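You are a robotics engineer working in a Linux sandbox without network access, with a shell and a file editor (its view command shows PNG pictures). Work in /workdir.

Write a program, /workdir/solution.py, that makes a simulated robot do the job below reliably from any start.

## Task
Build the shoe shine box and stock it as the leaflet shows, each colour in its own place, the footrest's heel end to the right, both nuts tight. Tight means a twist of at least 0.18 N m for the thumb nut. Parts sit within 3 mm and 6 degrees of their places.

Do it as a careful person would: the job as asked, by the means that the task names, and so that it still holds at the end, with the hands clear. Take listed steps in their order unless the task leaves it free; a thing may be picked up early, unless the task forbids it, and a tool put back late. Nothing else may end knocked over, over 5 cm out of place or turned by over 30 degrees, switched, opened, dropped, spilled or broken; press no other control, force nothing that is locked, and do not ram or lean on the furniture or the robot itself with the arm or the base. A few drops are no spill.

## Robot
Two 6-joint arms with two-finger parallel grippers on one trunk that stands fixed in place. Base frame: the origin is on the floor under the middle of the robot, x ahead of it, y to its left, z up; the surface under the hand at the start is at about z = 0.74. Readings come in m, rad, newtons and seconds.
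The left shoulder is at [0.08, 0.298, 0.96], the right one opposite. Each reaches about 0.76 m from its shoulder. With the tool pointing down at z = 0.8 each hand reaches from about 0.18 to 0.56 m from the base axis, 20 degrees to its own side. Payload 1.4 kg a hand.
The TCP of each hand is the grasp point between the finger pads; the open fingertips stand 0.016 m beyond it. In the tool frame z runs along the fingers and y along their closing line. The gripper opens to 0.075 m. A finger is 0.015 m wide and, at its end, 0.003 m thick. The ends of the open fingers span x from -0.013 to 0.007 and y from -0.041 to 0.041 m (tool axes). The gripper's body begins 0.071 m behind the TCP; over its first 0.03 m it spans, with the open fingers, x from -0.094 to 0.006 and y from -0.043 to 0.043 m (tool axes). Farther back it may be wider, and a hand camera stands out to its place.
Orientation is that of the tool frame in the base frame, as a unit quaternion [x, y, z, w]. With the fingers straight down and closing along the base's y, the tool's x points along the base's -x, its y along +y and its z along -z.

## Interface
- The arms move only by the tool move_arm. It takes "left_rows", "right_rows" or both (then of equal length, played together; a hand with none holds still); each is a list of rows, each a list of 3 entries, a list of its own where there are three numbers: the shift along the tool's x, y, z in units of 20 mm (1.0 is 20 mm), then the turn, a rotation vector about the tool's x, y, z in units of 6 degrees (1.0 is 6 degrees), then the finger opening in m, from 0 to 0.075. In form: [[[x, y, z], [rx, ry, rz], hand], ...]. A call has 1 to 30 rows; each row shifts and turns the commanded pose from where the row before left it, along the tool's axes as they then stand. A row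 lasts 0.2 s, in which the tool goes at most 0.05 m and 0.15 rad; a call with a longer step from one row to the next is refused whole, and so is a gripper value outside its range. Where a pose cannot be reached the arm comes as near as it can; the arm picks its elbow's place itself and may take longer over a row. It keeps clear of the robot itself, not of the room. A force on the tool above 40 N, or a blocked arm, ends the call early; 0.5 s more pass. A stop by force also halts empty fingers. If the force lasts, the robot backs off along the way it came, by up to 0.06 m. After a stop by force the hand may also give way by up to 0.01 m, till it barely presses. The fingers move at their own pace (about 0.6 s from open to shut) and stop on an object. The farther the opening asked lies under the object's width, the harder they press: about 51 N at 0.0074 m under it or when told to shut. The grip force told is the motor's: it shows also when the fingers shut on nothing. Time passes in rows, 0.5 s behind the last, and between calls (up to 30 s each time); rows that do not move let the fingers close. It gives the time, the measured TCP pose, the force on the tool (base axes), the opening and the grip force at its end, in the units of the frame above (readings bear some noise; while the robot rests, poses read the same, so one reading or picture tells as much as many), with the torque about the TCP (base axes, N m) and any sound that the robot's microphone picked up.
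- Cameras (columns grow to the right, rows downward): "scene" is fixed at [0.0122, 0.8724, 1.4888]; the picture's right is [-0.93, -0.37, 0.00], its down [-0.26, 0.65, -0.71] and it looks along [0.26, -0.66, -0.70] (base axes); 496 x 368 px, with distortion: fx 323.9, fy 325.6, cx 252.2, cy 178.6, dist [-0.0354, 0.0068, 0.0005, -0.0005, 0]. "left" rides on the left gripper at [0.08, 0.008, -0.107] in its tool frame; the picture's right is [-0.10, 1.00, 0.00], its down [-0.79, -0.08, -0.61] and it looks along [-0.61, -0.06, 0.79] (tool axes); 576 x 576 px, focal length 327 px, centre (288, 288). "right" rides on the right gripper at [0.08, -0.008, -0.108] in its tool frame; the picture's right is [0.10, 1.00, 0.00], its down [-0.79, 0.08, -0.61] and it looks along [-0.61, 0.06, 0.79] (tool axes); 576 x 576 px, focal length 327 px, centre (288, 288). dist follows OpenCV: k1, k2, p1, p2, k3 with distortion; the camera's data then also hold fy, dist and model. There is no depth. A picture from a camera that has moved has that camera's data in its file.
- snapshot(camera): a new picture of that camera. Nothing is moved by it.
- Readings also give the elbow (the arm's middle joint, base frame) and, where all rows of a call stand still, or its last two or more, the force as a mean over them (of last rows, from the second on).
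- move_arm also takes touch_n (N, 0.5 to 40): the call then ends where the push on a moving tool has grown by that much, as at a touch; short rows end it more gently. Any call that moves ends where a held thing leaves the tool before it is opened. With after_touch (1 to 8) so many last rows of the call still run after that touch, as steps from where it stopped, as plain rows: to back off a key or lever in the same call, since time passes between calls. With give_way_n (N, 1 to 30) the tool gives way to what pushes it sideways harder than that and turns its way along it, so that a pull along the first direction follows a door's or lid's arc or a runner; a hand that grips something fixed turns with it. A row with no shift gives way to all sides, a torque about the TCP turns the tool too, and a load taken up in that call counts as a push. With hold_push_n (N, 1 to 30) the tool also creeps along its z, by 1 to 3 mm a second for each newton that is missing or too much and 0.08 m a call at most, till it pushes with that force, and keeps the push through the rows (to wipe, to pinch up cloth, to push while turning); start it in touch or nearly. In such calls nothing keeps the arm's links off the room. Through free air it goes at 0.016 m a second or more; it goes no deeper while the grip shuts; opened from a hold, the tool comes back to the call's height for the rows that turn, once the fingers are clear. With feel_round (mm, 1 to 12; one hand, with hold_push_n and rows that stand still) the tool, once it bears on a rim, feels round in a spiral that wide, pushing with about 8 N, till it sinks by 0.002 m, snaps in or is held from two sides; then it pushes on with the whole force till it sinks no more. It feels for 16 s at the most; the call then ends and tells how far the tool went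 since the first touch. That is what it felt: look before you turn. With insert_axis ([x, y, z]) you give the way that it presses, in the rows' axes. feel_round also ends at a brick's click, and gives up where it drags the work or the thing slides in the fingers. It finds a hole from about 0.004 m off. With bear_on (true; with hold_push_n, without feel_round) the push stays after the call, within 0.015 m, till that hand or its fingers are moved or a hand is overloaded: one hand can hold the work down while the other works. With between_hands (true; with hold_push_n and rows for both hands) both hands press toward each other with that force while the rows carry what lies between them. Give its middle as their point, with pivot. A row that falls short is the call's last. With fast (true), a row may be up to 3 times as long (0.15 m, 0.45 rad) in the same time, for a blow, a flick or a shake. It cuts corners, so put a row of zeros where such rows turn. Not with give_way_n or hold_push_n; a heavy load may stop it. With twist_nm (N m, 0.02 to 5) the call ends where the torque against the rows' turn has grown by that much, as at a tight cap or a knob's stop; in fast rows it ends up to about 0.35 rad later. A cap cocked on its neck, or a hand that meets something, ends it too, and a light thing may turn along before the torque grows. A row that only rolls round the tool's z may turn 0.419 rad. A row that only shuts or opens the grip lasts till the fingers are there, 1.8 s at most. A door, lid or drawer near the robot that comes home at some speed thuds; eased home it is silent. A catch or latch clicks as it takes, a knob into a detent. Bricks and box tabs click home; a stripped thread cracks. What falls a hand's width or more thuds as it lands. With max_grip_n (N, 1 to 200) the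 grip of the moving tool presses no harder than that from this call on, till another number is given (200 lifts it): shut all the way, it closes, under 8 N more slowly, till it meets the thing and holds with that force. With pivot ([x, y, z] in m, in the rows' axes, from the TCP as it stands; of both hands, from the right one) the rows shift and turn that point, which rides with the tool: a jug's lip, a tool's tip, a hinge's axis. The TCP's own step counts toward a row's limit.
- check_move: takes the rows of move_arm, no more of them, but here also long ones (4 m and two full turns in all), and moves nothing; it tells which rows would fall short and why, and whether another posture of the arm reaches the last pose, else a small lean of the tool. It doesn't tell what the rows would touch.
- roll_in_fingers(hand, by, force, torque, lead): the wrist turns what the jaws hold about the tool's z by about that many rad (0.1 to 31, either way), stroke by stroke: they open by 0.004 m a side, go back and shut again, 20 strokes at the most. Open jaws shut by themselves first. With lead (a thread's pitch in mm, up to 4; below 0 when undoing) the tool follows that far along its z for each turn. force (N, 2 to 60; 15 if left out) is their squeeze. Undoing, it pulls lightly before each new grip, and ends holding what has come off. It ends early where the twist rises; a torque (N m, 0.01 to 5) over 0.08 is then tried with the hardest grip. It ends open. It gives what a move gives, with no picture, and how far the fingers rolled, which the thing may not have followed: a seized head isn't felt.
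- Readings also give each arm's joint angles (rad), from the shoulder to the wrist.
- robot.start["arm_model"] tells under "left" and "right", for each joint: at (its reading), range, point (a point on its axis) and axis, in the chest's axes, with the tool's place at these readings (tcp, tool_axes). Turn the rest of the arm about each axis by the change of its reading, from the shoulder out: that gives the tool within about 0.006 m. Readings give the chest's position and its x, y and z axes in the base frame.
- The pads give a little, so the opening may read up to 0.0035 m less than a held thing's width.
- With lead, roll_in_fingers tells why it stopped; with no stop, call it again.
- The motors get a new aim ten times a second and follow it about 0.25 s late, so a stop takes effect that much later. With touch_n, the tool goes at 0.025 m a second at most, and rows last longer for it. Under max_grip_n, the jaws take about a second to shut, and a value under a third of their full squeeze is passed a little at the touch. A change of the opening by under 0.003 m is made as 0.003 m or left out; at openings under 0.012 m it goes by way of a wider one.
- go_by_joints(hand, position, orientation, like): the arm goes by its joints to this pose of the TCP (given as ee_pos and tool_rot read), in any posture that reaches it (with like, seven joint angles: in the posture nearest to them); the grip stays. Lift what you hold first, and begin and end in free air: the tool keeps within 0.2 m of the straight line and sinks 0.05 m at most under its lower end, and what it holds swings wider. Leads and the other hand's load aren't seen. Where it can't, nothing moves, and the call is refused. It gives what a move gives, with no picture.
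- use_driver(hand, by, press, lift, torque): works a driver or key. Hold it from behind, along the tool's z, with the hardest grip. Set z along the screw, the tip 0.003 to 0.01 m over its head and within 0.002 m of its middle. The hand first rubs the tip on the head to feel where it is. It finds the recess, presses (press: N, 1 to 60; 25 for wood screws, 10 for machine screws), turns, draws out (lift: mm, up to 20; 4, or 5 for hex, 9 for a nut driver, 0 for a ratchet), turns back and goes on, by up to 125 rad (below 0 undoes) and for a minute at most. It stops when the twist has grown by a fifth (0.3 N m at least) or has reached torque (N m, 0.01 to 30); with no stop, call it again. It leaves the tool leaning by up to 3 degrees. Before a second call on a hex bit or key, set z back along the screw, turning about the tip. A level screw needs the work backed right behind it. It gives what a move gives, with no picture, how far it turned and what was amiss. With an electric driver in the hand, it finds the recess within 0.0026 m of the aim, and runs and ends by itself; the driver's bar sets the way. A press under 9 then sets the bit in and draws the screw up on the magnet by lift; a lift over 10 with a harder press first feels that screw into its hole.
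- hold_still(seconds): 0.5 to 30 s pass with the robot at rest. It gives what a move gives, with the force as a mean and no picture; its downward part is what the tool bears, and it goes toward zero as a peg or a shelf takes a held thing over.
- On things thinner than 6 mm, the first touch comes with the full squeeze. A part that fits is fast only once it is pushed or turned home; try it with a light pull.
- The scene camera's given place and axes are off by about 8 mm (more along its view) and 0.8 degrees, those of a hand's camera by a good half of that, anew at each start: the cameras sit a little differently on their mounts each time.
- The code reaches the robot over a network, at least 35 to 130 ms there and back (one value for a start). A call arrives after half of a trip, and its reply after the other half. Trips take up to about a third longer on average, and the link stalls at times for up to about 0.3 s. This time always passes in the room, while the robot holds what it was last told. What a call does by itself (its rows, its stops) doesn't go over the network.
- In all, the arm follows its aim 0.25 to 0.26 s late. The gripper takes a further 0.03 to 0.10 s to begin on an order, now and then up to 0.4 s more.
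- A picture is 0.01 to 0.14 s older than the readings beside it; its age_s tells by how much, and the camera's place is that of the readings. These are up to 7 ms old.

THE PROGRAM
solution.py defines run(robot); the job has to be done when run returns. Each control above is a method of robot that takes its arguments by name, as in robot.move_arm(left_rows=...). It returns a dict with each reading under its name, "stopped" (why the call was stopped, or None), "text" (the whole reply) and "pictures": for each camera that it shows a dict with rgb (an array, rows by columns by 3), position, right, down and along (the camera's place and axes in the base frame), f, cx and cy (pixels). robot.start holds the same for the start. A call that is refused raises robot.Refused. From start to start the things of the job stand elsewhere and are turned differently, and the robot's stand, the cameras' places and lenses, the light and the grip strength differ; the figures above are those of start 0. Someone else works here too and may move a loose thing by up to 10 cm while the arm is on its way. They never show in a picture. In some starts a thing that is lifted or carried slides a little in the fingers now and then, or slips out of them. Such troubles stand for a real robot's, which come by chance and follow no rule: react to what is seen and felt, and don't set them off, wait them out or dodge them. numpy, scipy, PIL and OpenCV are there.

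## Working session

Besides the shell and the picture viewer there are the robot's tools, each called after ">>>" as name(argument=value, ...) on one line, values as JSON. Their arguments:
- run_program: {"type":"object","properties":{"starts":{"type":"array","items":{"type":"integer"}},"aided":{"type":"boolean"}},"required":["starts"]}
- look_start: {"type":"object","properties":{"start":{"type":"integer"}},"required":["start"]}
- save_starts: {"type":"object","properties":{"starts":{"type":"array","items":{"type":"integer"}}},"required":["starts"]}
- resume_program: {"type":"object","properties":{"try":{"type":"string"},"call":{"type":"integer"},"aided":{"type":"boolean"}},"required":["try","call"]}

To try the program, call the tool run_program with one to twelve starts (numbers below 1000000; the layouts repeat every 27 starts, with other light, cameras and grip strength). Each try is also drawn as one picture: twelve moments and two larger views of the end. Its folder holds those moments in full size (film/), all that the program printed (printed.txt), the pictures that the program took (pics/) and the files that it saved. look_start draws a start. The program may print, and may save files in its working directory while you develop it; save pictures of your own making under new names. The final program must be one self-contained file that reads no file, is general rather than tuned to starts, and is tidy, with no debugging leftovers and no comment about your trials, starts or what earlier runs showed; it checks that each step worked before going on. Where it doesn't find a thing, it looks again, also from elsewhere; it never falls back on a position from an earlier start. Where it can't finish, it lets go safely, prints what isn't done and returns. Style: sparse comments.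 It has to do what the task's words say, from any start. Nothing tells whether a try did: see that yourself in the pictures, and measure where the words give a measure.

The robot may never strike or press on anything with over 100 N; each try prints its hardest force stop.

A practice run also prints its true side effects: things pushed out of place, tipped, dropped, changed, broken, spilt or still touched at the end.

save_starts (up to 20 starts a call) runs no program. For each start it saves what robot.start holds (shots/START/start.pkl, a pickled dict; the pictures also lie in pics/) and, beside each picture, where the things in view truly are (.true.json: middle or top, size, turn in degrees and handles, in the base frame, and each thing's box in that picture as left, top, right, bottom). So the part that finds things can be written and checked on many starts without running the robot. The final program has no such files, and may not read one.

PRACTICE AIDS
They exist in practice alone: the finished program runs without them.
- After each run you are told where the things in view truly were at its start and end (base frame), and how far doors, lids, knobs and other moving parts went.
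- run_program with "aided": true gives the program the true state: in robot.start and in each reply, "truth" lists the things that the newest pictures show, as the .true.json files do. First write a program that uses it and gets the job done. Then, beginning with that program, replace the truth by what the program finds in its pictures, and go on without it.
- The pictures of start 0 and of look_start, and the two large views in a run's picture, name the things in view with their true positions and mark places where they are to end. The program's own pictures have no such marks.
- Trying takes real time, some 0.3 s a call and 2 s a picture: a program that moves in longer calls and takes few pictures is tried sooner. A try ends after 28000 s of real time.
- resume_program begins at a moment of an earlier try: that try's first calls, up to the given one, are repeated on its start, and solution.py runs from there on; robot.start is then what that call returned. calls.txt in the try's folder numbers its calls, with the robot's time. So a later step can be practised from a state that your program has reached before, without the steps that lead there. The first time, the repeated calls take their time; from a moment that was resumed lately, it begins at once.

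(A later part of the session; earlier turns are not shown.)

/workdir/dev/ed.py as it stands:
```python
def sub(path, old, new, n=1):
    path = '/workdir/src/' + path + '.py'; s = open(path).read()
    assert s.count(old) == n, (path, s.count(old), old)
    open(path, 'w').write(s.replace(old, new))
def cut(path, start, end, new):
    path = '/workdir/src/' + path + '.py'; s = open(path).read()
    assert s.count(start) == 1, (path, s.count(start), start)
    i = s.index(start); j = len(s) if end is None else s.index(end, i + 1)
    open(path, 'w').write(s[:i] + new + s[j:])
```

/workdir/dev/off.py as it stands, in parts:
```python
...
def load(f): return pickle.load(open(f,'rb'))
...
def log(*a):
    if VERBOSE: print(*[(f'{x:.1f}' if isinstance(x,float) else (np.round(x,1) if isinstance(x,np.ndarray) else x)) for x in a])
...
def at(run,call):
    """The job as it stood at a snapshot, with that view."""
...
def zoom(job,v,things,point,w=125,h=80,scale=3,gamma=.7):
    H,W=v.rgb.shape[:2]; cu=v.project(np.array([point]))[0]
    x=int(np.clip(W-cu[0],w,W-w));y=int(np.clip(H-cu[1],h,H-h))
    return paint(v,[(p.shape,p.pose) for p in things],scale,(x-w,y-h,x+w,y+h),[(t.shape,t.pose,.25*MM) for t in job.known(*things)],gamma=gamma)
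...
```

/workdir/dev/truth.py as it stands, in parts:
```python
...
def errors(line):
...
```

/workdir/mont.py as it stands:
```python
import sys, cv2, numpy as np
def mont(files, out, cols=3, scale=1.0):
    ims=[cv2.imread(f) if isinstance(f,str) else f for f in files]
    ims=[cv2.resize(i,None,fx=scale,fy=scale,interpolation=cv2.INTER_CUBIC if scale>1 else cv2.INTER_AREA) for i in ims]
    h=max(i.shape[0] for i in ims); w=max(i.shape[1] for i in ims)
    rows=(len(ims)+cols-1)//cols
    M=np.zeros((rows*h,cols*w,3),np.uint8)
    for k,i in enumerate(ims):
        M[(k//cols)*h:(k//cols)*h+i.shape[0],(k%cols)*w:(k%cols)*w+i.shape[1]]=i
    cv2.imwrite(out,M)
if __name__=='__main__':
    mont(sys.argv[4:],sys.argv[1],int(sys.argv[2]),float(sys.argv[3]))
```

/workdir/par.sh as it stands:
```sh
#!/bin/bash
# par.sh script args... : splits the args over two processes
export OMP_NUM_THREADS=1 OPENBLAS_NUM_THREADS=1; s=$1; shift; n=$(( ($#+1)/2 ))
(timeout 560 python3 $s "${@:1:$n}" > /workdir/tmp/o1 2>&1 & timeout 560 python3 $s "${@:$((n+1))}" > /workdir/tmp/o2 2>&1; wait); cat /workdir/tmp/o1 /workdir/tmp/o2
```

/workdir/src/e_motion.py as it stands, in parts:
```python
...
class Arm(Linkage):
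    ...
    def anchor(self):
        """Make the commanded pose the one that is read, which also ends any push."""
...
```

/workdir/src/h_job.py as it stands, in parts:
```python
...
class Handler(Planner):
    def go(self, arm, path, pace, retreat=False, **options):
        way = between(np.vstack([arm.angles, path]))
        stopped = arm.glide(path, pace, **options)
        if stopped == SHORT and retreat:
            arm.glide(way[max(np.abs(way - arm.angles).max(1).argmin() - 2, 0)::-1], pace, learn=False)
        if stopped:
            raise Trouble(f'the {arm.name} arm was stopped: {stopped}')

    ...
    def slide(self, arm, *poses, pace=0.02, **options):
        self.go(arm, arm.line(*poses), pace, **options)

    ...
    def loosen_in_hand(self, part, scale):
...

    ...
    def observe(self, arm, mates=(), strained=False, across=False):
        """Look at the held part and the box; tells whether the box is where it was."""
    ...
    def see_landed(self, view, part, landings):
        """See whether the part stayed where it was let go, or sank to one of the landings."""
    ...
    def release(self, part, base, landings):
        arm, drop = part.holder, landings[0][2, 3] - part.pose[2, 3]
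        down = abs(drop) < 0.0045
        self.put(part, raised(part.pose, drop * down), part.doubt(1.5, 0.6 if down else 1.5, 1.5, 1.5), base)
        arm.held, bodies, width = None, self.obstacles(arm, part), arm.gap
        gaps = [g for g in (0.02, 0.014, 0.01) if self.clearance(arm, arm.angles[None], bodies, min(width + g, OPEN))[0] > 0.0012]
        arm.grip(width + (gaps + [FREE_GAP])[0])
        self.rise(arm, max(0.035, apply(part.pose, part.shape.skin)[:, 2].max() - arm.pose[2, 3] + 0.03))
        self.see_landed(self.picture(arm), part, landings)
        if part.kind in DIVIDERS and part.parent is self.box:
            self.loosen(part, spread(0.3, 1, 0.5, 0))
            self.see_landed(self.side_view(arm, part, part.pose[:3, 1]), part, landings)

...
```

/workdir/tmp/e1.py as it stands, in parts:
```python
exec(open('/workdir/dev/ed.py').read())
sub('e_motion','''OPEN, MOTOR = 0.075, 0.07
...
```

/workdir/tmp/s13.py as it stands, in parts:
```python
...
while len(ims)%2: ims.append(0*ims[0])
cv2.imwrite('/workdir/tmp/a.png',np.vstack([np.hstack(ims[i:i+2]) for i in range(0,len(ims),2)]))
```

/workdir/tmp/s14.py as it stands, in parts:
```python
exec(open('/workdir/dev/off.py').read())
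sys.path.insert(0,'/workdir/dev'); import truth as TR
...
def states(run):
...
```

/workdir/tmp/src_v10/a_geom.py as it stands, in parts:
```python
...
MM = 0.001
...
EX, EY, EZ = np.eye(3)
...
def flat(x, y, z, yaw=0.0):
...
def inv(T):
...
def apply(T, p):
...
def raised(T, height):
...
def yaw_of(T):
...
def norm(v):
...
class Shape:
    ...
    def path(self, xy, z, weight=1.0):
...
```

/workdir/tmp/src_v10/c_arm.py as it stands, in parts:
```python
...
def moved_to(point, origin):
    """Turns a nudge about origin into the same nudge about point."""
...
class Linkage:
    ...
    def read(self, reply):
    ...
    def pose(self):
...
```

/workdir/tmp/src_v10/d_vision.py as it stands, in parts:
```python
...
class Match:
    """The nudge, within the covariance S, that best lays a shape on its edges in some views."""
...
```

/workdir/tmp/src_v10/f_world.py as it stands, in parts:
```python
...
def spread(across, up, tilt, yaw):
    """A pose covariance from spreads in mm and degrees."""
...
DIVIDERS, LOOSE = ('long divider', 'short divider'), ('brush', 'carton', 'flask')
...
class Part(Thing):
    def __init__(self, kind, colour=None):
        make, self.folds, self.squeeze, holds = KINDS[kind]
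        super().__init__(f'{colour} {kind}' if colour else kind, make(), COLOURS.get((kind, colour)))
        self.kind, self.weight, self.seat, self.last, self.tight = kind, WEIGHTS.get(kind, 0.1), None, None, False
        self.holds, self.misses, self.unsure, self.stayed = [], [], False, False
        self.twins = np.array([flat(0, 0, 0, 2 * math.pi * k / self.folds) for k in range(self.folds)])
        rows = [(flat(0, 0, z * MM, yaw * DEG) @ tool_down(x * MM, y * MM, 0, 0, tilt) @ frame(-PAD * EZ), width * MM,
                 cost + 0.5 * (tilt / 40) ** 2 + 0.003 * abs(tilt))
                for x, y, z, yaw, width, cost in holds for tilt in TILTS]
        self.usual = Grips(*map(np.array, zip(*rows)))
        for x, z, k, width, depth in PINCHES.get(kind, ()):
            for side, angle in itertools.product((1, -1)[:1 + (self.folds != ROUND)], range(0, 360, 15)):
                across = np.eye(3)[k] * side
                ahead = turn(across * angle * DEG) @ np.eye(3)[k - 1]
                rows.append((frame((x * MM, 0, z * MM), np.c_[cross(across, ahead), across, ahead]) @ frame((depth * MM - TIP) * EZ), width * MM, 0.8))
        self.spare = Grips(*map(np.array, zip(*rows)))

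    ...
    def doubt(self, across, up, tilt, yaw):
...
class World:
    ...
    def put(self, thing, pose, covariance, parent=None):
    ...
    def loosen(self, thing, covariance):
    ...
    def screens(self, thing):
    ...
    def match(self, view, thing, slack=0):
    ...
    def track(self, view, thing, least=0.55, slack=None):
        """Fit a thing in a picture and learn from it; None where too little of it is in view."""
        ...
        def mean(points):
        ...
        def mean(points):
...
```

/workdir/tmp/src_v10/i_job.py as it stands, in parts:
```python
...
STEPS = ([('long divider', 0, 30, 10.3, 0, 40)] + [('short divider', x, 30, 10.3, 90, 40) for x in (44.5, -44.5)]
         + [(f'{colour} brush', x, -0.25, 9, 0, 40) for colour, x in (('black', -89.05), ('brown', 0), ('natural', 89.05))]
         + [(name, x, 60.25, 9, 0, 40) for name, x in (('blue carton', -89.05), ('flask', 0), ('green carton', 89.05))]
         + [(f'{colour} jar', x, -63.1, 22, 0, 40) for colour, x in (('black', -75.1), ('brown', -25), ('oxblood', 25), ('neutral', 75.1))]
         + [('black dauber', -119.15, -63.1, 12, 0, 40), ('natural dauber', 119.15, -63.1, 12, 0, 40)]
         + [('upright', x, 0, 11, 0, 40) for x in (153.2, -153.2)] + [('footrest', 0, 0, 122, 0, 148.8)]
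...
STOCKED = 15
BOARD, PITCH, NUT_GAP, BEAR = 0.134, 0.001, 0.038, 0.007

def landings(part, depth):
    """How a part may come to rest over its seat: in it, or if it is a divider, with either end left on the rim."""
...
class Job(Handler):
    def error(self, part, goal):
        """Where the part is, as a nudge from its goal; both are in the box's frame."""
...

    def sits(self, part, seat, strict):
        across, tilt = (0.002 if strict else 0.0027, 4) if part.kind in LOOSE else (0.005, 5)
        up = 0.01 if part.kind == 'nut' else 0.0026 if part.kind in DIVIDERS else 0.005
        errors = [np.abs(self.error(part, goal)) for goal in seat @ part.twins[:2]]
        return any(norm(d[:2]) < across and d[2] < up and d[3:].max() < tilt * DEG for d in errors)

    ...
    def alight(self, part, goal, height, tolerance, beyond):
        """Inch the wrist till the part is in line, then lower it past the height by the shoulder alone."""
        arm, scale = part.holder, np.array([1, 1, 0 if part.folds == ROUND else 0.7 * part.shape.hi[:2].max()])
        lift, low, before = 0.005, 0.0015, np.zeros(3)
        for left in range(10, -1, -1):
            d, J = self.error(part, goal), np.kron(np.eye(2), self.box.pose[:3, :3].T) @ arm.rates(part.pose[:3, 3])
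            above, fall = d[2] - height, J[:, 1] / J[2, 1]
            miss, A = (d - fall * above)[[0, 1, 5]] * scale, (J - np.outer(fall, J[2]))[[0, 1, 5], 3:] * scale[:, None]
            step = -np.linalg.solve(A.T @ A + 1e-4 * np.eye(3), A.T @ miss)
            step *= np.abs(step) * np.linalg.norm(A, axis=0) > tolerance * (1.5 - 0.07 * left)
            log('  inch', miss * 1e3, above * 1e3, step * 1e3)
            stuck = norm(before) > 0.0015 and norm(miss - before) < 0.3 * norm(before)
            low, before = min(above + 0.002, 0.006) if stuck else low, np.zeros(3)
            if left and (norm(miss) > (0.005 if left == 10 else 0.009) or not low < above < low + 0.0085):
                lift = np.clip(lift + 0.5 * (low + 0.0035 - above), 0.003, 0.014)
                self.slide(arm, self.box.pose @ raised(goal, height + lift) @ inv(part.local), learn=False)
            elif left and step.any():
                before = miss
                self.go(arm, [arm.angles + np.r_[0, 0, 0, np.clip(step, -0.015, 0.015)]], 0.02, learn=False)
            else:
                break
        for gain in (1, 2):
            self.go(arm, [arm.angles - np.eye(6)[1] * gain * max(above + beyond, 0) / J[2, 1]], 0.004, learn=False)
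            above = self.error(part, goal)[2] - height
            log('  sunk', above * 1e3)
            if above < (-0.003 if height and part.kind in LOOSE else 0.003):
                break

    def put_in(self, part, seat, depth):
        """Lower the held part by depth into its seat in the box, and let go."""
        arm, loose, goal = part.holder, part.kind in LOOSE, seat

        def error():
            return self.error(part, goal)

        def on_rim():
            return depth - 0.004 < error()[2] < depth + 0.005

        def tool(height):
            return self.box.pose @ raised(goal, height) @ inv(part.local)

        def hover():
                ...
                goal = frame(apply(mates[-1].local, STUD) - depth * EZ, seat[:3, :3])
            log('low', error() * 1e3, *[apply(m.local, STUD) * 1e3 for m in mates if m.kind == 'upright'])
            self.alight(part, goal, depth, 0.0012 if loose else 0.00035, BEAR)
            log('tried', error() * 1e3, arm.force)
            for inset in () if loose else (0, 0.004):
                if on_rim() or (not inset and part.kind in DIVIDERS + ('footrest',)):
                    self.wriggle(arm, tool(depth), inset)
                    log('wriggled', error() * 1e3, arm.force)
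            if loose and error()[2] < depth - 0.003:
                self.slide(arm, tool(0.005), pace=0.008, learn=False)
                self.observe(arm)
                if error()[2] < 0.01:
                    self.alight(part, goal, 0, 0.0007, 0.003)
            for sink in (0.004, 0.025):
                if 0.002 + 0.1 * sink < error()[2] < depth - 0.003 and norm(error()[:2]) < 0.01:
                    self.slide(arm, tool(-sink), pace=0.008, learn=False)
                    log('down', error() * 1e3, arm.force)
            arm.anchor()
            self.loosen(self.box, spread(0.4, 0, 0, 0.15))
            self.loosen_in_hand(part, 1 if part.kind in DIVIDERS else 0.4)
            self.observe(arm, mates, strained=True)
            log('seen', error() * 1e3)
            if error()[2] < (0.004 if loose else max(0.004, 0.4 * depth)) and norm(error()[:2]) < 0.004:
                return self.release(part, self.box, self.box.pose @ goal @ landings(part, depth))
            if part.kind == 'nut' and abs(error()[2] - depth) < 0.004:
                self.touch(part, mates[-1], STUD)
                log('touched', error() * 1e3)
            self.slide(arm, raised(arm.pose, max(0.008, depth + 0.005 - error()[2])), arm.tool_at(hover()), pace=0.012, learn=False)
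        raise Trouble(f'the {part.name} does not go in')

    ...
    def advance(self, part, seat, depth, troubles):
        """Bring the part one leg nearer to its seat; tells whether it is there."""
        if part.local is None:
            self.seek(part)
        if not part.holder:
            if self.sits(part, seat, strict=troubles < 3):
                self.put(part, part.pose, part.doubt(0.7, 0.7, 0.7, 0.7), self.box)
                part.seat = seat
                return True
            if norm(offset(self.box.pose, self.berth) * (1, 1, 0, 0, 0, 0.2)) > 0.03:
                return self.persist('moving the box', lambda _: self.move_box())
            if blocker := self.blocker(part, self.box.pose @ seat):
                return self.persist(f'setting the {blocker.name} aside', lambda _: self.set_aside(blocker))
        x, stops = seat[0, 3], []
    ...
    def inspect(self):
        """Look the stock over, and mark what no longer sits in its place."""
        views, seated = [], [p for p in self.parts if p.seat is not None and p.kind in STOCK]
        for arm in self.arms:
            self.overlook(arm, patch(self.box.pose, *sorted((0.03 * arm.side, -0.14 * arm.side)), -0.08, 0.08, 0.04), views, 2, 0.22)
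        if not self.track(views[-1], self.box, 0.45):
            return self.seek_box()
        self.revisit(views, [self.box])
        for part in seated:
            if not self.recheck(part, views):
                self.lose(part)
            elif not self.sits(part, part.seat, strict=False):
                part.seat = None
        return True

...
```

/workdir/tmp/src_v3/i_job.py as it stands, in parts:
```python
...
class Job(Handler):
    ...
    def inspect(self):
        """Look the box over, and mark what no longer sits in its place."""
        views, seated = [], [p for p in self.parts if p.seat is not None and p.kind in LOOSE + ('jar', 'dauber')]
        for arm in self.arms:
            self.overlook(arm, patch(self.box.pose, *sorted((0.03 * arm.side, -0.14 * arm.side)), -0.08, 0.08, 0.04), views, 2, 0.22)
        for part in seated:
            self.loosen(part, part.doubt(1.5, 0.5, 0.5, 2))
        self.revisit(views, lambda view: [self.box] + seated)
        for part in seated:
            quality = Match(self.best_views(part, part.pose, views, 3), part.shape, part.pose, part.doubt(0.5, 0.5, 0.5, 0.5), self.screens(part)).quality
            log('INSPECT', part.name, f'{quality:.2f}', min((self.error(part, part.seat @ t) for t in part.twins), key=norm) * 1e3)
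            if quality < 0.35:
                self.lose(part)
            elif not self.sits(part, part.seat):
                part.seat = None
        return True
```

```bash
cd /workdir && cat > tmp/s15.py <<'EOF'
_n=__name__; __name__='x'; exec(open('/workdir/tmp/s14.py').read())
import re
SEAT={s[0]:np.array(s[1:3]) for s in STEPS}
def flatfit(job,v,p,L,k=1.5):
    m=Match([v],p.shape,job.box.pose@flat(*L[:2,3],.009,yaw_of(L)),spread(k,.1,.1,1),job.screens(p))
    return np.r_[((inv(job.box.pose)@m.pose)[:2,3])/MM-SEAT[p.name],m.quality,m.count]
for run in sys.argv[1:]:
    res={int(m[1]):(m[2],m[3]) for m in re.finditer(r'\[(\d+)\] RESULT ([a-z ]+) (.*)',open(f'/workdir/runs/{run}/log.txt').read())}
    out=[]
    for c,job,arm,view in states(run):
        if c not in res or 'divider' in res[c][0] or res[c][0] in('footrest','nut'): continue
        v=view(); job.track(v,job.box,.45,spread(2,0,0,1))
        for t in job.trays: job.track(v,t)
        for p in job.cargo:
            if p.kind in LOOSE: out.append((c,p.name,res[c][0],res[c][1],flatfit(job,v,p,p.local),apply(inv(job.box.pose),v.eye)/MM))
    pickle.dump(out,open(f'/workdir/tmp/flat_{run}.pk','wb'))
EOF
time ./par.sh tmp/s15.py $(cd runs; ls -d 039_* 035_* 030_*); cat > tmp/s16.py <<'EOF'
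import pickle,glob,sys,numpy as np
sys.path.insert(0,'/workdir/dev'); import truth as TR
np.set_printoptions(precision=1,suppress=True,linewidth=200)
X={'black brush':('br',-89),'brown brush':('br',0),'natural brush':('br',89),'blue carton':('ct',-89),'flask':('ct',0),'green carton':('ct',89)}
rows=[]
for f in sorted(glob.glob('/workdir/tmp/flat_*.pk')):
    run=f[18:-3]; n=int(run.split('start')[1]); out=pickle.load(open(f,'rb'))
    T={(k,round(s[0])):e for k,s,e in TR.errors(TR.T[n])} if n in TR.T else {}
    for name,key in X.items():
        own=[o for o in out if o[1]==name==o[2]]
        if not own or own[-1][3]=='False': continue
        r=np.array(own[-1][3].strip('[]').split(),float); later=np.array([o[4] for o in out if o[1]==name and o[0]>own[-1][0] and o[4][2]>.6 and o[4][3]>45]).reshape(-1,4)[-7:]
        rows.append((run,name,r[:2],own[-1][4],np.median(later[:,:2],0) if len(later) else np.full(2,np.nan),len(later),T.get(key,np.full(2,np.nan)),len(own)))
N=np.linalg.norm
for r in rows:
    if max(N(r[3][:2]),np.nan_to_num(N(r[4])),np.nan_to_num(N(r[6])))>2.0 or N(r[4]-r[3][:2])>1.2: print(*r)
for name in X:
    R=[r for r in rows if r[1]==name]; t=np.array([r[6] for r in R])
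    print(name,len(R),'redo',sum(r[7]-1 for r in R),*[f'{l} {np.nanmean(d,0)} sd {np.nanstd(d,0)}' for l,d in (('old-T',np.array([r[2] for r in R])-t),('flat-T',np.array([r[3][:2] for r in R])-t),('later-T',np.array([r[4] for r in R])-t),('later-flat',np.array([r[4]-r[3][:2] for r in R])))],'q',np.percentile([r[3][2]*100 for r in R],(0,10,50)))
d=np.array([N(r[3][:2]) for r in rows]); print([(k,round((d>k).mean(),2)) for k in (1.2,1.4,1.6,1.8,2,2.5)])
EOF
python3 tmp/s16.py 2>/dev/null
```

```text
Traceback (most recent call last):
  File "/workdir/tmp/s15.py", line 12, in <module>
    v=view(); job.track(v,job.box,.45,spread(2,0,0,1))
  File "<string>", line 17, in <lambda>
  File "<string>", line 34, in pic
ValueError: 255 is not in list
030_start101 brown brush [-0.   1.4] [-0.1  1.5  0.9 86.4] [-0.4  2. ] 2 [0.3 1.8] 2
030_start101 natural brush [-0.7  1. ] [-0.8  0.8  0.8 84.9] [-0.3 -0.3] 4 [ 0.2 -0.1] 1
030_start102 black brush [ 1.3 -1.1] [ 2.  -1.1  0.6 84.9] [ 1.3 -2.2] 7 [ 1.9 -0.9] 1
030_start104 black brush [-0.9 -0.7] [-0.4 -0.5  0.9 88.1] [-0.4 -2.2] 7 [-0.7 -1. ] 1
030_start105 black brush [ 0.7 -0.1] [-0.  -0.6  0.8 84.9] [ 0.  -2.2] 7 [ 0.2 -0.6] 1
030_start81 flask [-0.1  0.2] [ -0.2   0.2   0.8 137.4] [-0.9  2.2] 2 [nan nan] 2
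030_start86 black brush [0.6 1.6] [ 0.4  1.6  0.9 88.2] [0.6 2.3] 2 [0.1 1.8] 2
030_start86 green carton [ 1.2 -0.9] [  1.2  -1.1   0.8 109. ] [ 1.  -2.1] 1 [ 1.6 -0.4] 1
030_start92 blue carton [-1.6  0.3] [ -2.2   0.1   0.8 110. ] [-2.1  0. ] 5 [nan nan] 1
030_start93 black brush [-1.1 -0.2] [-2.4 -0.8  0.7 88.3] [-2.1 -0.7] 6 [-1.7 -1.1] 1
030_start95 green carton [ 1.8 -0.5] [  1.5  -0.6   0.8 110. ] [ 1.9 -1.1] 1 [nan nan] 1
030_start98 flask [-0.7 -1.9] [ -0.8  -2.    0.9 115.4] [-0.3 -1.9] 6 [nan nan] 1
035_start116 black brush [-0.4 -0.1] [-0.3  1.   0.9 86.9] [-1.1 -1.6] 7 [nan nan] 1
035_start116 green carton [ 0.8 -0.5] [  0.5  -0.5   0.8 111. ] [ 1.9 -1.4] 1 [nan nan] 1
035_start119 black brush [ 0.2 -0.2] [-0.3  0.8  0.7 84.6] [ 1.4 -0.5] 7 [nan nan] 1
035_start119 blue carton [-0.8 -1.2] [ -1.4  -1.3   0.8 111. ] [-1.4 -1.5] 7 [nan nan] 1
035_start121 black brush [-0.4 -0.3] [-0.3 -0.3  0.9 85.5] [ 0.1 -2.1] 7 [nan nan] 1
035_start122 black brush [-1.1 -1.6] [-0.8 -0.7  0.8 86.1] [-0.8 -2. ] 7 [nan nan] 2
035_start123 blue carton [0.9 1.7] [  1.1   1.7   0.8 108. ] [1.1 1.4] 6 [nan nan] 1
035_start126 brown brush [-1.1  1.6] [-1.4  1.9  0.9 88.1] [-1.4  1.5] 7 [nan nan] 1
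035_start139 black brush [-1.4 -1. ] [-0.3  0.4  0.7 85.9] [-0.4 -1.4] 7 [nan nan] 2
039_start152 black brush [ 0.1 -1.9] [ 0.2 -1.9  0.9 85.2] [ 0.6 -3. ] 7 [ 1.2 -3.4] 1
039_start155 black brush [-0.8 -1.8] [ 0.2 -0.5  0.8 88.5] [ 0.  -2.1] 7 [ 0.3 -0.9] 2
039_start155 brown brush [ 0.  -1.3] [ 0.5 -1.3  0.8 79.6] [-0.2 -2. ] 7 [-0.8 -1.2] 1
039_start156 black brush [-1.6  0.1] [-1.2  0.1  0.8 84.9] [-1.8 -2.1] 7 [-0.9 -1.6] 1
039_start156 flask [-1.4  0.7] [ -1.4   0.7   0.9 136.4] [-2.4  1.1] 4 [nan nan] 1
039_start157 black brush [-0.8 -1.2] [-0.6 -1.2  0.8 86.1] [-0.7 -2.1] 7 [-0.4 -0.2] 2
039_start157 brown brush [ 0.6 -0.7] [ 0.5 -0.6  0.9 88.1] [ 0.5 -2.1] 7 [ 0.5 -1.7] 1
039_start158 black brush [-1.1 -1.2] [-0.4 -1.2  0.7 88.1] [ 0.1 -2. ] 7 [ 0.3 -0.9] 1
black brush 33 redo 15 old-T [-0.3  0.3] sd [0.7 0.8] flat-T [-0.2  0.3] sd [0.4 0.7] later-T [-0.2 -0.3] sd [0.4 0.8] later-flat [ 0.1 -0.7] sd [0.4 0.8] q [64.5 66.5 81.1]
brown brush 33 redo 7 old-T [0.1 0.2] sd [0.5 0.5] flat-T [-0.2  0.4] sd [0.5 0.4] later-T [-0.1  0.1] sd [0.4 0.4] later-flat [ 0.  -0.3] sd [0.2 0.4] q [77.6 79.6 88.4]
natural brush 33 redo 1 old-T [-0.1  0.3] sd [0.4 0.5] flat-T [-0.   0.2] sd [0.4 0.5] later-T [-0.   0.1] sd [0.3 0.4] later-flat [ 0.  -0.2] sd [0.2 0.3] q [80.8 83.  87.3]
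blue carton 33 redo 12 old-T [-0.2  0.3] sd [0.4 0.3] flat-T [-0.3  0.2] sd [0.2 0.2] later-T [-0.5  0. ] sd [0.4 0.3] later-flat [-0.1 -0.1] sd [0.3 0.2] q [69.1 73.  81. ]
flask 33 redo 7 old-T [-0.4 -0. ] sd [0.6 0.1] flat-T [-0.5 -0.1] sd [0.4 0.1] later-T [-0.2 -0. ] sd [0.5 0.2] later-flat [0.  0.2] sd [0.3 0.3] q [82.5 83.  86.4]
green carton 33 redo 6 old-T [-0.3  0.2] sd [0.5 0.5] flat-T [-0.3  0.1] sd [0.5 0.6] later-T [-0.3 -0.4] sd [0.3 0.9] later-flat [ 0.1 -0.2] sd [0.3 0.3] q [71.5 73.1 78.4]
[(1.2, np.float64(0.24)), (1.4, np.float64(0.16)), (1.6, np.float64(0.13)), (1.8, np.float64(0.06)), (2, np.float64(0.03)), (2.5, np.float64(0.01))]
real	1m30.002s
user	2m20.612s
sys	0m4.768s
```

```bash
cd /workdir && cat > tmp/s17.py <<'EOF'
import pickle,glob,sys,re,numpy as np
np.set_printoptions(precision=2,suppress=True,linewidth=200); N=np.linalg.norm
R=[]
for f in sorted(glob.glob('/workdir/tmp/flat_03[59]*.pk')):
    run=f[18:-3]; out={(o[0]):o for o in pickle.load(open(f,'rb')) if o[1]==o[2]}
    for l in open(f'/workdir/runs/{run}/log.txt'):
        if m:=re.match(r'\[(\d+)\] seen \[(.*)\]',l): seen=np.array(m[2].split(),float)
        if m:=re.match(r'\[(\d+)\] +inch \[(.*?)\] (\S+)',l): inch=np.array(m[2].split()+[m[3]],float); down=0
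        if re.match(r'\[(\d+)\] down',l): down=1
        if (m:=re.match(r'\[(\d+)\] RESULT',l)) and int(m[1]) in out: o=out[int(m[1])]; R.append((o[1],seen,o[4][:2],inch,down,run,o[0]))
for kinds in (('brush',),('carton',),('flask',)):
    r=[x for x in R if x[0].split()[-1] in kinds]; S=np.array([x[1] for x in r]); F=np.array([x[2] for x in r]); I=np.array([x[3] for x in r]); D=np.array([x[4] for x in r])>0
    print(kinds,len(r),'final mean',F.mean(0),'sd',F.std(0),'>1.6',(N(F,axis=1)>1.6).mean(),'>2',(N(F,axis=1)>2).mean(),'final-seen',(F-S[:,:2]).mean(0),(F-S[:,:2]).std(0),'down',D.mean(),N(F[D],axis=1),'inch sd',I[:,:2].std(0))
    for h in (0,10,20,30,40,50): print('  ',h,(F-S[:,:2]-h*1e-3*np.c_[S[:,4],-S[:,3]]).std(0),end='')
    print()
for x in R:
    if N(x[2])>2: print(*x)
EOF
python3 tmp/s17.py
```

```text
('brush',) 73 final mean [-0.25  0.27] sd [0.68 0.98] >1.6 0.1095890410958904 >2 0.0958904109589041 final-seen [-0.18  0.12] [0.49 0.53] down 0.0410958904109589 [2.55 3.11 1.59] inch sd [0.43 0.43]
   0 [0.49 0.53]   10 [0.45 0.53]   20 [0.43 0.53]   30 [0.43 0.54]   40 [0.44 0.56]   50 [0.47 0.57]
('carton',) 53 final mean [0.04 0.04] sd [0.97 0.98] >1.6 0.3018867924528302 >2 0.1509433962264151 final-seen [ 0.05 -0.01] [0.92 0.34] down 0.03773584905660377 [2.51 2.81] inch sd [0.35 0.39]
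   0 [0.92 0.34]   10 [0.87 0.34]   20 [0.82 0.35]   30 [0.78 0.36]   40 [0.75 0.39]   50 [0.72 0.43]
('flask',) 24 final mean [ 0.18 -0.03] sd [0.79 0.8 ] >1.6 0.16666666666666666 >2 0.08333333333333333 final-seen [-0.12  0.02] [0.5  0.16] down 0.041666666666666664 [1.39] inch sd [0.38 0.46]
   0 [0.5  0.16]   10 [0.46 0.16]   20 [0.42 0.17]   30 [0.39 0.18]   40 [0.35 0.21]   50 [0.32 0.24]
brown brush [-0.5  2.   1.3  5.7  3.8 -2.5] [0.12 3.23] [-0.1  0.  -0.   5.8] 0 035_start108 196
blue carton [ -0.1  -1.8  -0.   -6.4 -15.8  -0.9] [-1.77 -1.86] [-0.  -0.7 -0.   3.7] 0 035_start112 285
brown brush [-1.8  2.   0.7  4.   5.  -3.8] [-1.6   1.98] [ 0.7  0.3 -0.   9.2] 1 035_start119 198
flask [  2.7  -1.8   1.  -12.6 -13.1  -2.8] [ 1.66 -1.89] [ 0.3 -0.1 -0.1  4.4] 0 035_start119 387
black brush [-1.   0.6  2.9 -3.   0.4  2.2] [-1.76  2.8 ] [0.5 0.1 0.  6.2] 0 035_start122 169
blue carton [ 0.4  2.   1.2 15.6 -9.  -0.2] [1.14 1.74] [0.6 0.3 0.2 5.1] 0 035_start123 268
flask [-1.5  1.3  0.8  2.8 -0.2  0.9] [-1.48  1.64] [0.1 0.7 0.  4.5] 0 035_start123 304
brown brush [  0.1   0.2   1.7  -4.3 -13.1   3.1] [-1.42  1.94] [ 0.2 -0.4  0.   7.5] 0 035_start126 242
black brush [ -0.4   2.8   1.   10.6 -10.7  -4.3] [-0.96  2.96] [ 0.1  0.5 -0.   8.6] 1 035_start139 229
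blue carton [-1.5  2.3  0.2  8.6  0.1 -1.4] [-1.32  2.13] [-0.   0.1 -0.   4.6] 1 035_start139 326
green carton [  1.8   0.    0.2   2.8 -10.2  -8.6] [ 2.62 -0.07] [ 0.2 -0.1  0.   2. ] 0 035_start139 522
blue carton [ 0.4 -1.   1.2 -6.8 -5.6  2.1] [ 1.14 -2.56] [ 0.1 -0.6  0.   8.6] 0 039_start152 287
brown brush [-0.6  1.   2.2  6.4  1.4  2.7] [-1.22  2.59] [-0.6  0.   0.   6.2] 0 039_start153 226
blue carton [ 0.1 -0.  -0.8 -9.3  1.6 -3. ] [1.95 0.56] [-0.4  0.   0.1  7.3] 0 039_start154 266
green carton [ 0.5  3.1  2.3 11.6 -3.4 -5.3] [1.5  2.38] [-0.  -0.1  0.   9.6] 1 039_start155 427
brown brush [ -0.9   1.3   0.6   0.9 -15.7  -1.8] [-1.74  1.68] [ 0.3  0.7 -0.   4.2] 0 039_start170 218
blue carton [-0.3 -0.3 -1.  -4.3 -0.5  3.5] [-1.42 -1.53] [0.1 0.3 0.1 7.5] 0 039_start170 323
```

```bash
cd /workdir && cat > tmp/e2.py <<'EOF'
exec(open('/workdir/dev/ed.py').read())
sub('i_job','''    def sits(self, part, seat, strict):
        across, tilt = (0.002 if strict else 0.0027, 4) if part.kind in LOOSE else (0.005, 5)
        up = 0.01 if part.kind == 'nut' else 0.0026 if part.kind in DIVIDERS else 0.005
        errors = [np.abs(self.error(part, goal)) for goal in seat @ part.twins[:2]]
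''','''    def sits(self, part, seat, play=PLAY):
        """Whether the part is in its seat; one with room to spare is judged where it shows above the rim."""
        across, tilt, height = (play, 4, 0.045) if part.kind in LOOSE else (0.005, 5, 0)
        up = 0.01 if part.kind == 'nut' else 0.0026 if part.kind in DIVIDERS else 0.005
        errors = [np.abs(moved_to(height * EZ, 0) @ self.error(part, goal)) for goal in seat @ part.twins[:2]]
''')
sub('i_job',"BOARD, PITCH, NUT_GAP, BEAR = 0.134, 0.001, 0.038, 0.007","BOARD, PITCH, NUT_GAP, BEAR, PLAY = 0.134, 0.001, 0.038, 0.007, 0.0027")
sub('i_job',"if self.sits(part, seat, strict=troubles < 3):","if self.sits(part, seat, min(0.0014 + 0.0002 * (part.tries + troubles), PLAY)):")
sub('i_job',"self.sits(part, part.seat, strict=False)","self.sits(part, part.seat)")
sub('i_job','''    def put_in(self, part, seat, depth):
        """Lower the held part by depth into its seat in the box, and let go."""
        arm, loose, goal = part.holder, part.kind in LOOSE, seat
''','''    def holding(self, part, goal, height):
        """The tool's pose that has the held part at this height above its goal."""
        return self.box.pose @ raised(goal, height) @ inv(part.local)

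    def bottom(self, part, goal, depth, mates):
        """Lower the part to the bottom if it has passed the rim, and see where it is."""
        arm = part.holder
        if part.kind in LOOSE and self.error(part, goal)[2] < depth - 0.003:
            self.slide(arm, self.holding(part, goal, 0.005), pace=0.008, learn=False)
            self.observe(arm)
            if self.error(part, goal)[2] < 0.01:
                self.alight(part, goal, 0, 0.0007, 0.003)
        for sink in (0.004, 0.025):
            d = self.error(part, goal)
            if 0.002 + 0.1 * sink < d[2] < depth - 0.003 and norm(d[:2]) < 0.01:
                self.slide(arm, self.holding(part, goal, -sink), pace=0.008, learn=False)
                log('down', self.error(part, goal) * 1e3, arm.force)
        arm.anchor()
        self.loosen(self.box, spread(0.4, 0, 0, 0.15))
        self.loosen_in_hand(part, 1 if part.kind in DIVIDERS else 0.4)
        self.observe(arm, mates, strained=True)
        log('seen', self.error(part, goal) * 1e3)

    def put_in(self, part, seat, depth):
        """Lower the held part by depth into its seat in the box, and let go."""
        arm, loose, goal = part.holder, part.kind in LOOSE, seat
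        part.tries += 1
''')
sub('i_job','''        def tool(height):
            return self.box.pose @ raised(goal, height) @ inv(part.local)
''','''        def tool(height):
            return self.holding(part, goal, height)
''')
sub('i_job',"self.slide(arm, self.box.pose @ raised(goal, height + lift) @ inv(part.local), learn=False)","self.slide(arm, self.holding(part, goal, height + lift), learn=False)")
sub('i_job','''            if loose and error()[2] < depth - 0.003:
                self.slide(arm, tool(0.005), pace=0.008, learn=False)
                self.observe(arm)
                if error()[2] < 0.01:
                    self.alight(part, goal, 0, 0.0007, 0.003)
            for sink in (0.004, 0.025):
                if 0.002 + 0.1 * sink < error()[2] < depth - 0.003 and norm(error()[:2]) < 0.01:
                    self.slide(arm, tool(-sink), pace=0.008, learn=False)
                    log('down', error() * 1e3, arm.force)
            arm.anchor()
            self.loosen(self.box, spread(0.4, 0, 0, 0.15))
            self.loosen_in_hand(part, 1 if part.kind in DIVIDERS else 0.4)
            self.observe(arm, mates, strained=True)
            log('seen', error() * 1e3)
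''','''            for play in (0.0012, 0.0015, PLAY):
                self.bottom(part, goal, depth, mates)
                if not loose or error()[2] > 0.004 or norm(error()[:2]) < play:
                    break
''')
sub('f_world',"self.holds, self.misses, self.unsure, self.stayed = [], [], False, False","self.holds, self.misses, self.tries, self.unsure, self.stayed = [], [], 0, False, False")
sub('h_job','''        self.put(part, raised(part.pose, drop * down), part.doubt(1.5, 0.6 if down else 1.5, 1.5, 1.5), base)
''','''        self.put(part, raised(part.pose, drop * down), part.doubt(1.5, 0.6 if down else 1.5, 1.5, 1.5), base)
        if down and part.kind in LOOSE and base is self.box:
            self.put(part, flat(*part.pose[:3, 3], yaw_of(part.pose)), spread(1.3, 0.1, 0.1, 1), base)
''')
EOF
python3 tmp/e2.py; echo "Part.tries=0" >> dev/off.py; cat > tmp/s18.py <<'EOF'
_n=__name__; __name__='x'; exec(open('/workdir/tmp/s14.py').read())
import re
SEAT={s[0]:np.array(s[1:3]) for s in STEPS}
for run in sys.argv[1:]:
    old={o[0]:o for o in pickle.load(open(f'/workdir/tmp/flat_{run}.pk','rb')) if o[1]==o[2]}; D=[]
    for c,job,arm,view in states(run):
        if c not in old: continue
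        p=[p for p in job.cargo if p.name==old[c][1]][0]
        job.put(p,flat(*p.pose[:3,3],yaw_of(p.pose)),spread(1.3,.1,.1,1),job.box)
        seat=min(flat(*SEAT[p.name]*MM,.009)@p.twins,key=lambda T:norm(job.error(p,T)))
        job.see_landed(view(),p,job.box.pose@seat@landings(p,.031))
        if p.local is None: print(run,c,p.name,'LOST'); continue
        e=moved_to(.045*EZ,0)@job.error(p,seat)*1e3; D.append(e[:2]-old[c][4][:2])
        if norm(D[-1])>.6 or norm(e[3:5])>6: print(run,c,p.name,np.round(e,1),old[c][4],old[c][3])
EOF
time ./par.sh tmp/s18.py $(cd runs; ls -d 039_* 035_* | grep -v -E "$(for r in 039_* 035_*; do [ -f ../tmp/flat_$r.pk ] || echo -n "$r|"; done)xxx")
```

```text
035_start108 167 black brush [ 0.4 -1.9  0.   0.1  1.  16.8] [ 0.45 -1.12  0.65 71.6 ] [ 0.3 -1.7 -0.1  6.  14.7 14.1]
035_start118 166 black brush [-1.5 -0.5 -1.9 12.4 19.3 -4.5] [-0.73  0.39  0.64 85.8 ] [-1.4  0.7  0.1  5.2 11.  -2.5]
035_start139 252 black brush [  0.   -0.4  -0.7 -11.3   9.1  -0.1] [-0.34  0.42  0.67 85.95] [ -1.4  -1.    0.1 -30.   34.4  -1.1]
039_start153 177 black brush [-1.2 -0.4 -2.  18.7 29.9 43.1] [-0.21 -0.57  0.61 85.05] [ -0.4   2.3   0.2 -23.3  47.4  10.4]
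039_start154 169 black brush [  0.4  -0.    0.    0.1  -0.5 -21.2] [ 0.26 -1.08  0.82 85.8 ] [  1.    0.3   0.1   9.8 -20.4 -22.8]
039_start155 193 black brush [ 1.4  2.6 -0.  -0.1  1.6 -4.6] [ 1.46  0.64  0.73 84.6 ] [ 0.6  2.4 -0.1 -6.  15.8 -0.2]
039_start157 188 black brush [ 0.   3.  -0.   0.  -0.5 -0.8] [ 0.01  1.15  0.84 85.5 ] [ 0.2  3.1 -0.   3.3 -8.1 -1.1]
real	0m18.661s
user	0m33.549s
sys	0m1.769s
```

```bash
cd /workdir && cat > tmp/s19.py <<'EOF'
exec(open('/workdir/dev/off.py').read())
VERBOSE=False; ims=[]
for a in sys.argv[1:]:
    run,c=a.split(':'); job,v=at(run,int(c)); p=[p for p in job.cargo if p.name=='black brush'][0]
    job.put(p,flat(*p.pose[:3,3],yaw_of(p.pose)),spread(1.3,.1,.1,1),job.box)
    seat=min(flat(-.08905,-.00025,.009)@p.twins,key=lambda T:norm(job.error(p,T))); print(a,'prior',job.error(p,seat)*1e3)
    job.see_landed(v,p,job.box.pose@seat@landings(p,.031)); print(job.error(p,seat)*1e3)
    ims.append(zoom(job,v,[p],apply(p.pose,(0,0,.045)),70,85,3.7,.5))
while len(ims)%3: ims.append(0*ims[0])
h,w=min(i.shape[0] for i in ims),min(i.shape[1] for i in ims); ims=[i[:h,:w] for i in ims]
cv2.imwrite('/workdir/tmp/a.png',np.vstack([np.hstack(ims[i:i+3]) for i in range(0,len(ims),3)]))
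EOF
export OMP_NUM_THREADS=1 OPENBLAS_NUM_THREADS=1; python3 tmp/s19.py 039_start155:193 039_start157:188 039_start153:177 039_start154:169 035_start118:166 035_start139:252; sed -n 60,134p src/d_vision.py; grep -n "def block" -A32 src/a_geom.py;  grep -n "def outline" -A32 src/a_geom.py
```

```text
039_start155:193 prior [ 0.76  0.72  0.    0.    0.   -2.33]
[ 1.36  2.57 -0.01 -0.12  1.59 -4.63]
039_start157:188 prior [ 0.44  1.23  0.    0.    0.   -1.26]
[ 0.05  3.02 -0.    0.   -0.53 -0.78]
039_start153:177 prior [ 0.42 -0.28  0.    0.    0.    3.48]
[-2.51  0.47 -2.01 18.74 29.94 43.07]
039_start154:169 prior [ 0.63 -0.17  0.    0.    0.    3.72]
[  0.38  -0.04   0.     0.11  -0.51 -21.18]
035_start118:166 prior [-1.08  0.34  0.    0.    0.    3.39]
[-2.32  0.11 -1.92 12.37 19.33 -4.48]
035_start139:252 prior [-0.36 -0.18  0.    0.    0.   -2.58]
[ -0.38  -0.94  -0.74 -11.35   9.1   -0.05]

    def robot(self, hand=True):
        return [(make_hand(round(self.gap / MM)), self.tool, -1.2 * MM)] * hand + self.far_arm + [(make_trunk(0), np.eye(4), 0)]

    @property
    def eye(self):
        return self.pose[:3, 3]

    def project(self, points):
        x = (points - self.eye) @ self.pose[:3, :3]
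        z = x[..., 2:]
        return np.where(z > 0.03, x[..., :2] / np.maximum(z, 0.03) * self.f + self.centre, -999.0)

    def rays(self, uv):
        return np.concatenate([(uv - self.centre) / self.f, np.ones_like(uv[..., :1])], -1) @ self.pose[:3, :3].T

    def within(self, uv, margin=3):
        return ((uv > margin) & (uv < self.size - 1 - margin)).all(-1)

    def sees(self, points, bodies, margin=3):
        """Which points are in the picture and behind neither the robot nor the (shape, pose, shrink) bodies."""
        ok = self.within(self.project(points), margin)
        for shape, pose, shrink in bodies:
            if ok.any():
                back = inv(pose)
                ok[ok] = ~shape.hides(apply(back, self.eye), apply(back, points[ok]), shrink)
        return ok

    def flow(self, points, origin):
        """Pixel motion (n, 2, 6) of the points for a nudge about origin."""
        R = self.pose[:3, :3]
        x = (points - self.eye) @ R
        D = (R.T[None, :2] - (x[:, :2] / x[:, 2:])[:, :, None] * R.T[2]) * (self.f / x[:, 2])[:, None, None]
        return np.concatenate([D, cross((points - origin)[:, None], D)], 2)

    def normals(self, points, tangents):
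        step = self.project(points + tangents * 1e-4) - self.project(points)
        return unit(step[..., ::-1] * (1, -1))

    @cached_property
    def edge_distance(self):
        """For each direction of edge, every pixel's distance to the nearest such edge, in quarter pixels."""
        image = cv2.GaussianBlur(self.light, (0, 0), 0.7) ** 0.45 * 255
        gx, gy = cv2.Sobel(image, cv2.CV_32F, 1, 0), cv2.Sobel(image, cv2.CV_32F, 0, 1)
        best = (gx * gx + gy * gy).argmax(2)[..., None]
        gx, gy = (np.take_along_axis(g, best, 2)[..., 0] for g in (gx, gy))
        edge = cv2.Canny(gx.astype(np.int16), gy.astype(np.int16), 14, 28, L2gradient=True) > 0
        way = np.arctan2(gy, gx) * (BINS / math.pi)
        maps = [cv2.distanceTransform((~(edge & (np.abs(wrap(way - k, BINS)) < 0.95))).astype(np.uint8), cv2.DIST_L2, 3)
                for k in range(BINS)]
        return (np.minimum(maps, 63.75) * 4).astype(np.uint8)

    def closeness(self, uv, normals, spread):
        """From 0 to 1, how near each pixel is to an edge that runs across its normal."""
        way = np.rint(np.arctan2(normals[..., 1], normals[..., 0]) * (BINS / math.pi)).astype(int) % BINS
        u, v = (np.clip(uv[..., k] + 0.5, 0, self.size[k] - 1).astype(int) for k in (0, 1))
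        return np.exp(-0.5 * (np.arange(256) / 4 / spread) ** 2).astype(np.float32)[self.edge_distance[way, v, u]]

    def edges_near(self, uv, normals, reach):
        """The offset along each normal of the likeliest edge within reach, and how clear it is."""
        s = np.arange(-reach - 1, reach + 1.01, 0.5)
        along = normals[:, ::-1] * (1, -1)
        grid = (uv[:, None, None] + normals[:, None, None] * s[:, None, None]
                + along[:, None, None] * np.array([[-1.0], [0], [1]])).reshape(len(uv), -1, 2).astype(np.float32)
        line = cv2.remap(self.light, grid, None, cv2.INTER_CUBIC, borderMode=cv2.BORDER_REPLICATE)
        line = line.reshape(len(uv), len(s), 3, 3).mean(2)
        slope = np.linalg.norm(line[:, 2:] - line[:, :-2], axis=2)
        clear = (slope * 116 / (np.maximum(line[:, 1:-1].mean(2), 0) + 0.004) ** 0.55)[:, 1:-1]
        before, here, after, s = slope[:, :-2], slope[:, 1:-1], slope[:, 2:], s[2:-2]
        merit = np.where((here >= before) & (here > after), np.sqrt(clear) * np.exp(-0.5 * (s / (0.6 * reach)) ** 2), 0)
        at = np.arange(len(uv)), merit.argmax(1)
        bend = np.minimum(before[at] - 2 * here[at] + after[at], -1e-9)
        shift = s[at[1]] + np.clip(0.25 * (before[at] - after[at]) / bend, -0.3, 0.3)
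        return shift, np.where((merit[at] > 0) & (clear[at] > 3), np.minimum(clear[at] / 12, 1), 0)

150:    def block(self, x0, x1, y0, y1, z0, z1, radius=0.0, edges=True, weight=1.0):
151-        span = np.array([sorted((x0, x1)), sorted((y0, y1)), (z0, z1)], float)
152-        core = span + np.array([0.3, -0.3]) * radius
153-        self.solid([(x, y, z) for x in core[0] for y in core[1] for z in core[2]])
154-        span += np.array([1, -1]) * radius
155-        for k in range(3 if edges else 0):
156-            i, j = (k + 1) % 3, (k + 2) % 3
157-            for si in (0, 1):
158-                for sj in (0, 1):
159-                    a = np.zeros(3)
160-                    a[i], a[j], a[k] = span[i, si], span[j, sj], span[k, 0]
161-                    b = a.copy()
162-                    b[k] = span[k, 1]
163-                    self.line(a, b, np.eye(3)[i] * (2 * si - 1), np.eye(3)[j] * (2 * sj - 1), radius, weight)
164-
165-    def rod(self, x, y, z0, z1, r, radius=0.0, ends=(1.0, 1.0), weight=1.0):
166-        a = np.arange(12) * math.pi / 6
167-        core = r - 0.3 * radius
168-        self.solid([(x + core * math.cos(b), y + core * math.sin(b), z) for b in a
169-                    for z in (z0 + 0.3 * radius, z1 - 0.3 * radius)])
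170-        for side in (1, -1) if weight else ():
171-            self.line((x, y, z0 + radius), (x, y, z1 - radius), np.zeros(3), EZ * side, r, weight)
172-        for z, face, w in ((z0, -1, ends[0]), (z1, 1, ends[1])):
173-            if w:
174-                self.ring(x, y, z, r, face, radius, w)
175-
176-    def done(self):
177-        self.edges = np.vstack(self.rows) if self.rows else np.zeros((0, 14))
178-        faces = []
179-        for h in self.hulls:
180-            eq = ConvexHull(h).equations
181-            faces.append(eq[np.sort(np.unique(eq.round(6) + 0.0, axis=0, return_index=True)[1])])
182-        self.planes = np.vstack(faces)
217:    def outline(self, eye):
218-        """Edge points, tangents and weights as seen from eye, all in the shape's own frame."""
219-        e = self.edges
220-        p, t, n1, n2, r, w = e[:, :3], e[:, 3:6], e[:, 6:9], e[:, 9:12], e[:, 12], e[:, 13].copy()
221-        if not r.any():
222-            return p, t, w
223-        v = eye - p
224-        v = v - t * (v * t).sum(1)[:, None]
225-        d = np.maximum(np.linalg.norm(v, axis=1), 1e-6)
226-        v = v / d[:, None]
227-        side, mean = cross(t, v), n1 + n2
228-        is_rod = ~n1.any(1)
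229-        sign = np.where(is_rod, n2[:, 2], np.sign((side * mean).sum(1)))
230-        s = np.minimum(r / d, 1.0)[:, None]
231-        out = side * sign[:, None] * np.sqrt(1 - s * s) + v * s
232-        f1, f2 = (n1 * v).sum(1) > s[:, 0], (n2 * v).sum(1) > s[:, 0]
233-        crease = f1 & f2 & ~is_rod & (r > 0)
234-        out[crease] = unit(mean[crease])
235-        w[crease] *= np.clip(0.7 * MM / r[crease], 0, 1)
236-        w[~f1 & ~f2 & ~is_rod & (r > 0)] = 0
237-        return p + out * r[:, None], t, w
238-
239-    def entry(self, eye, points, shrink=0.25 * MM):
240-        """How far along the ray to each point each solid is first met; infinite where it is missed."""
241-        gap = (self.planes[:, :3] @ eye + self.planes[:, 3] + shrink).astype(np.float32)[:, None]
242-        rate = (self.planes[:, :3] @ (points - eye).T).astype(np.float32)
243-        rate[np.abs(rate) < 1e-9] = 1e-9
244-        at = -gap / rate
245-        enter = np.maximum(np.maximum.reduceat(np.where(rate < 0, at, 0), self.starts), 0)
246-        leave = np.minimum.reduceat(np.where(rate > 0, at, 9), self.starts)
247-        return np.where(enter < leave, enter, np.inf)
248-
249-    def hides(self, eye, points, shrink=0.25 * MM):
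```

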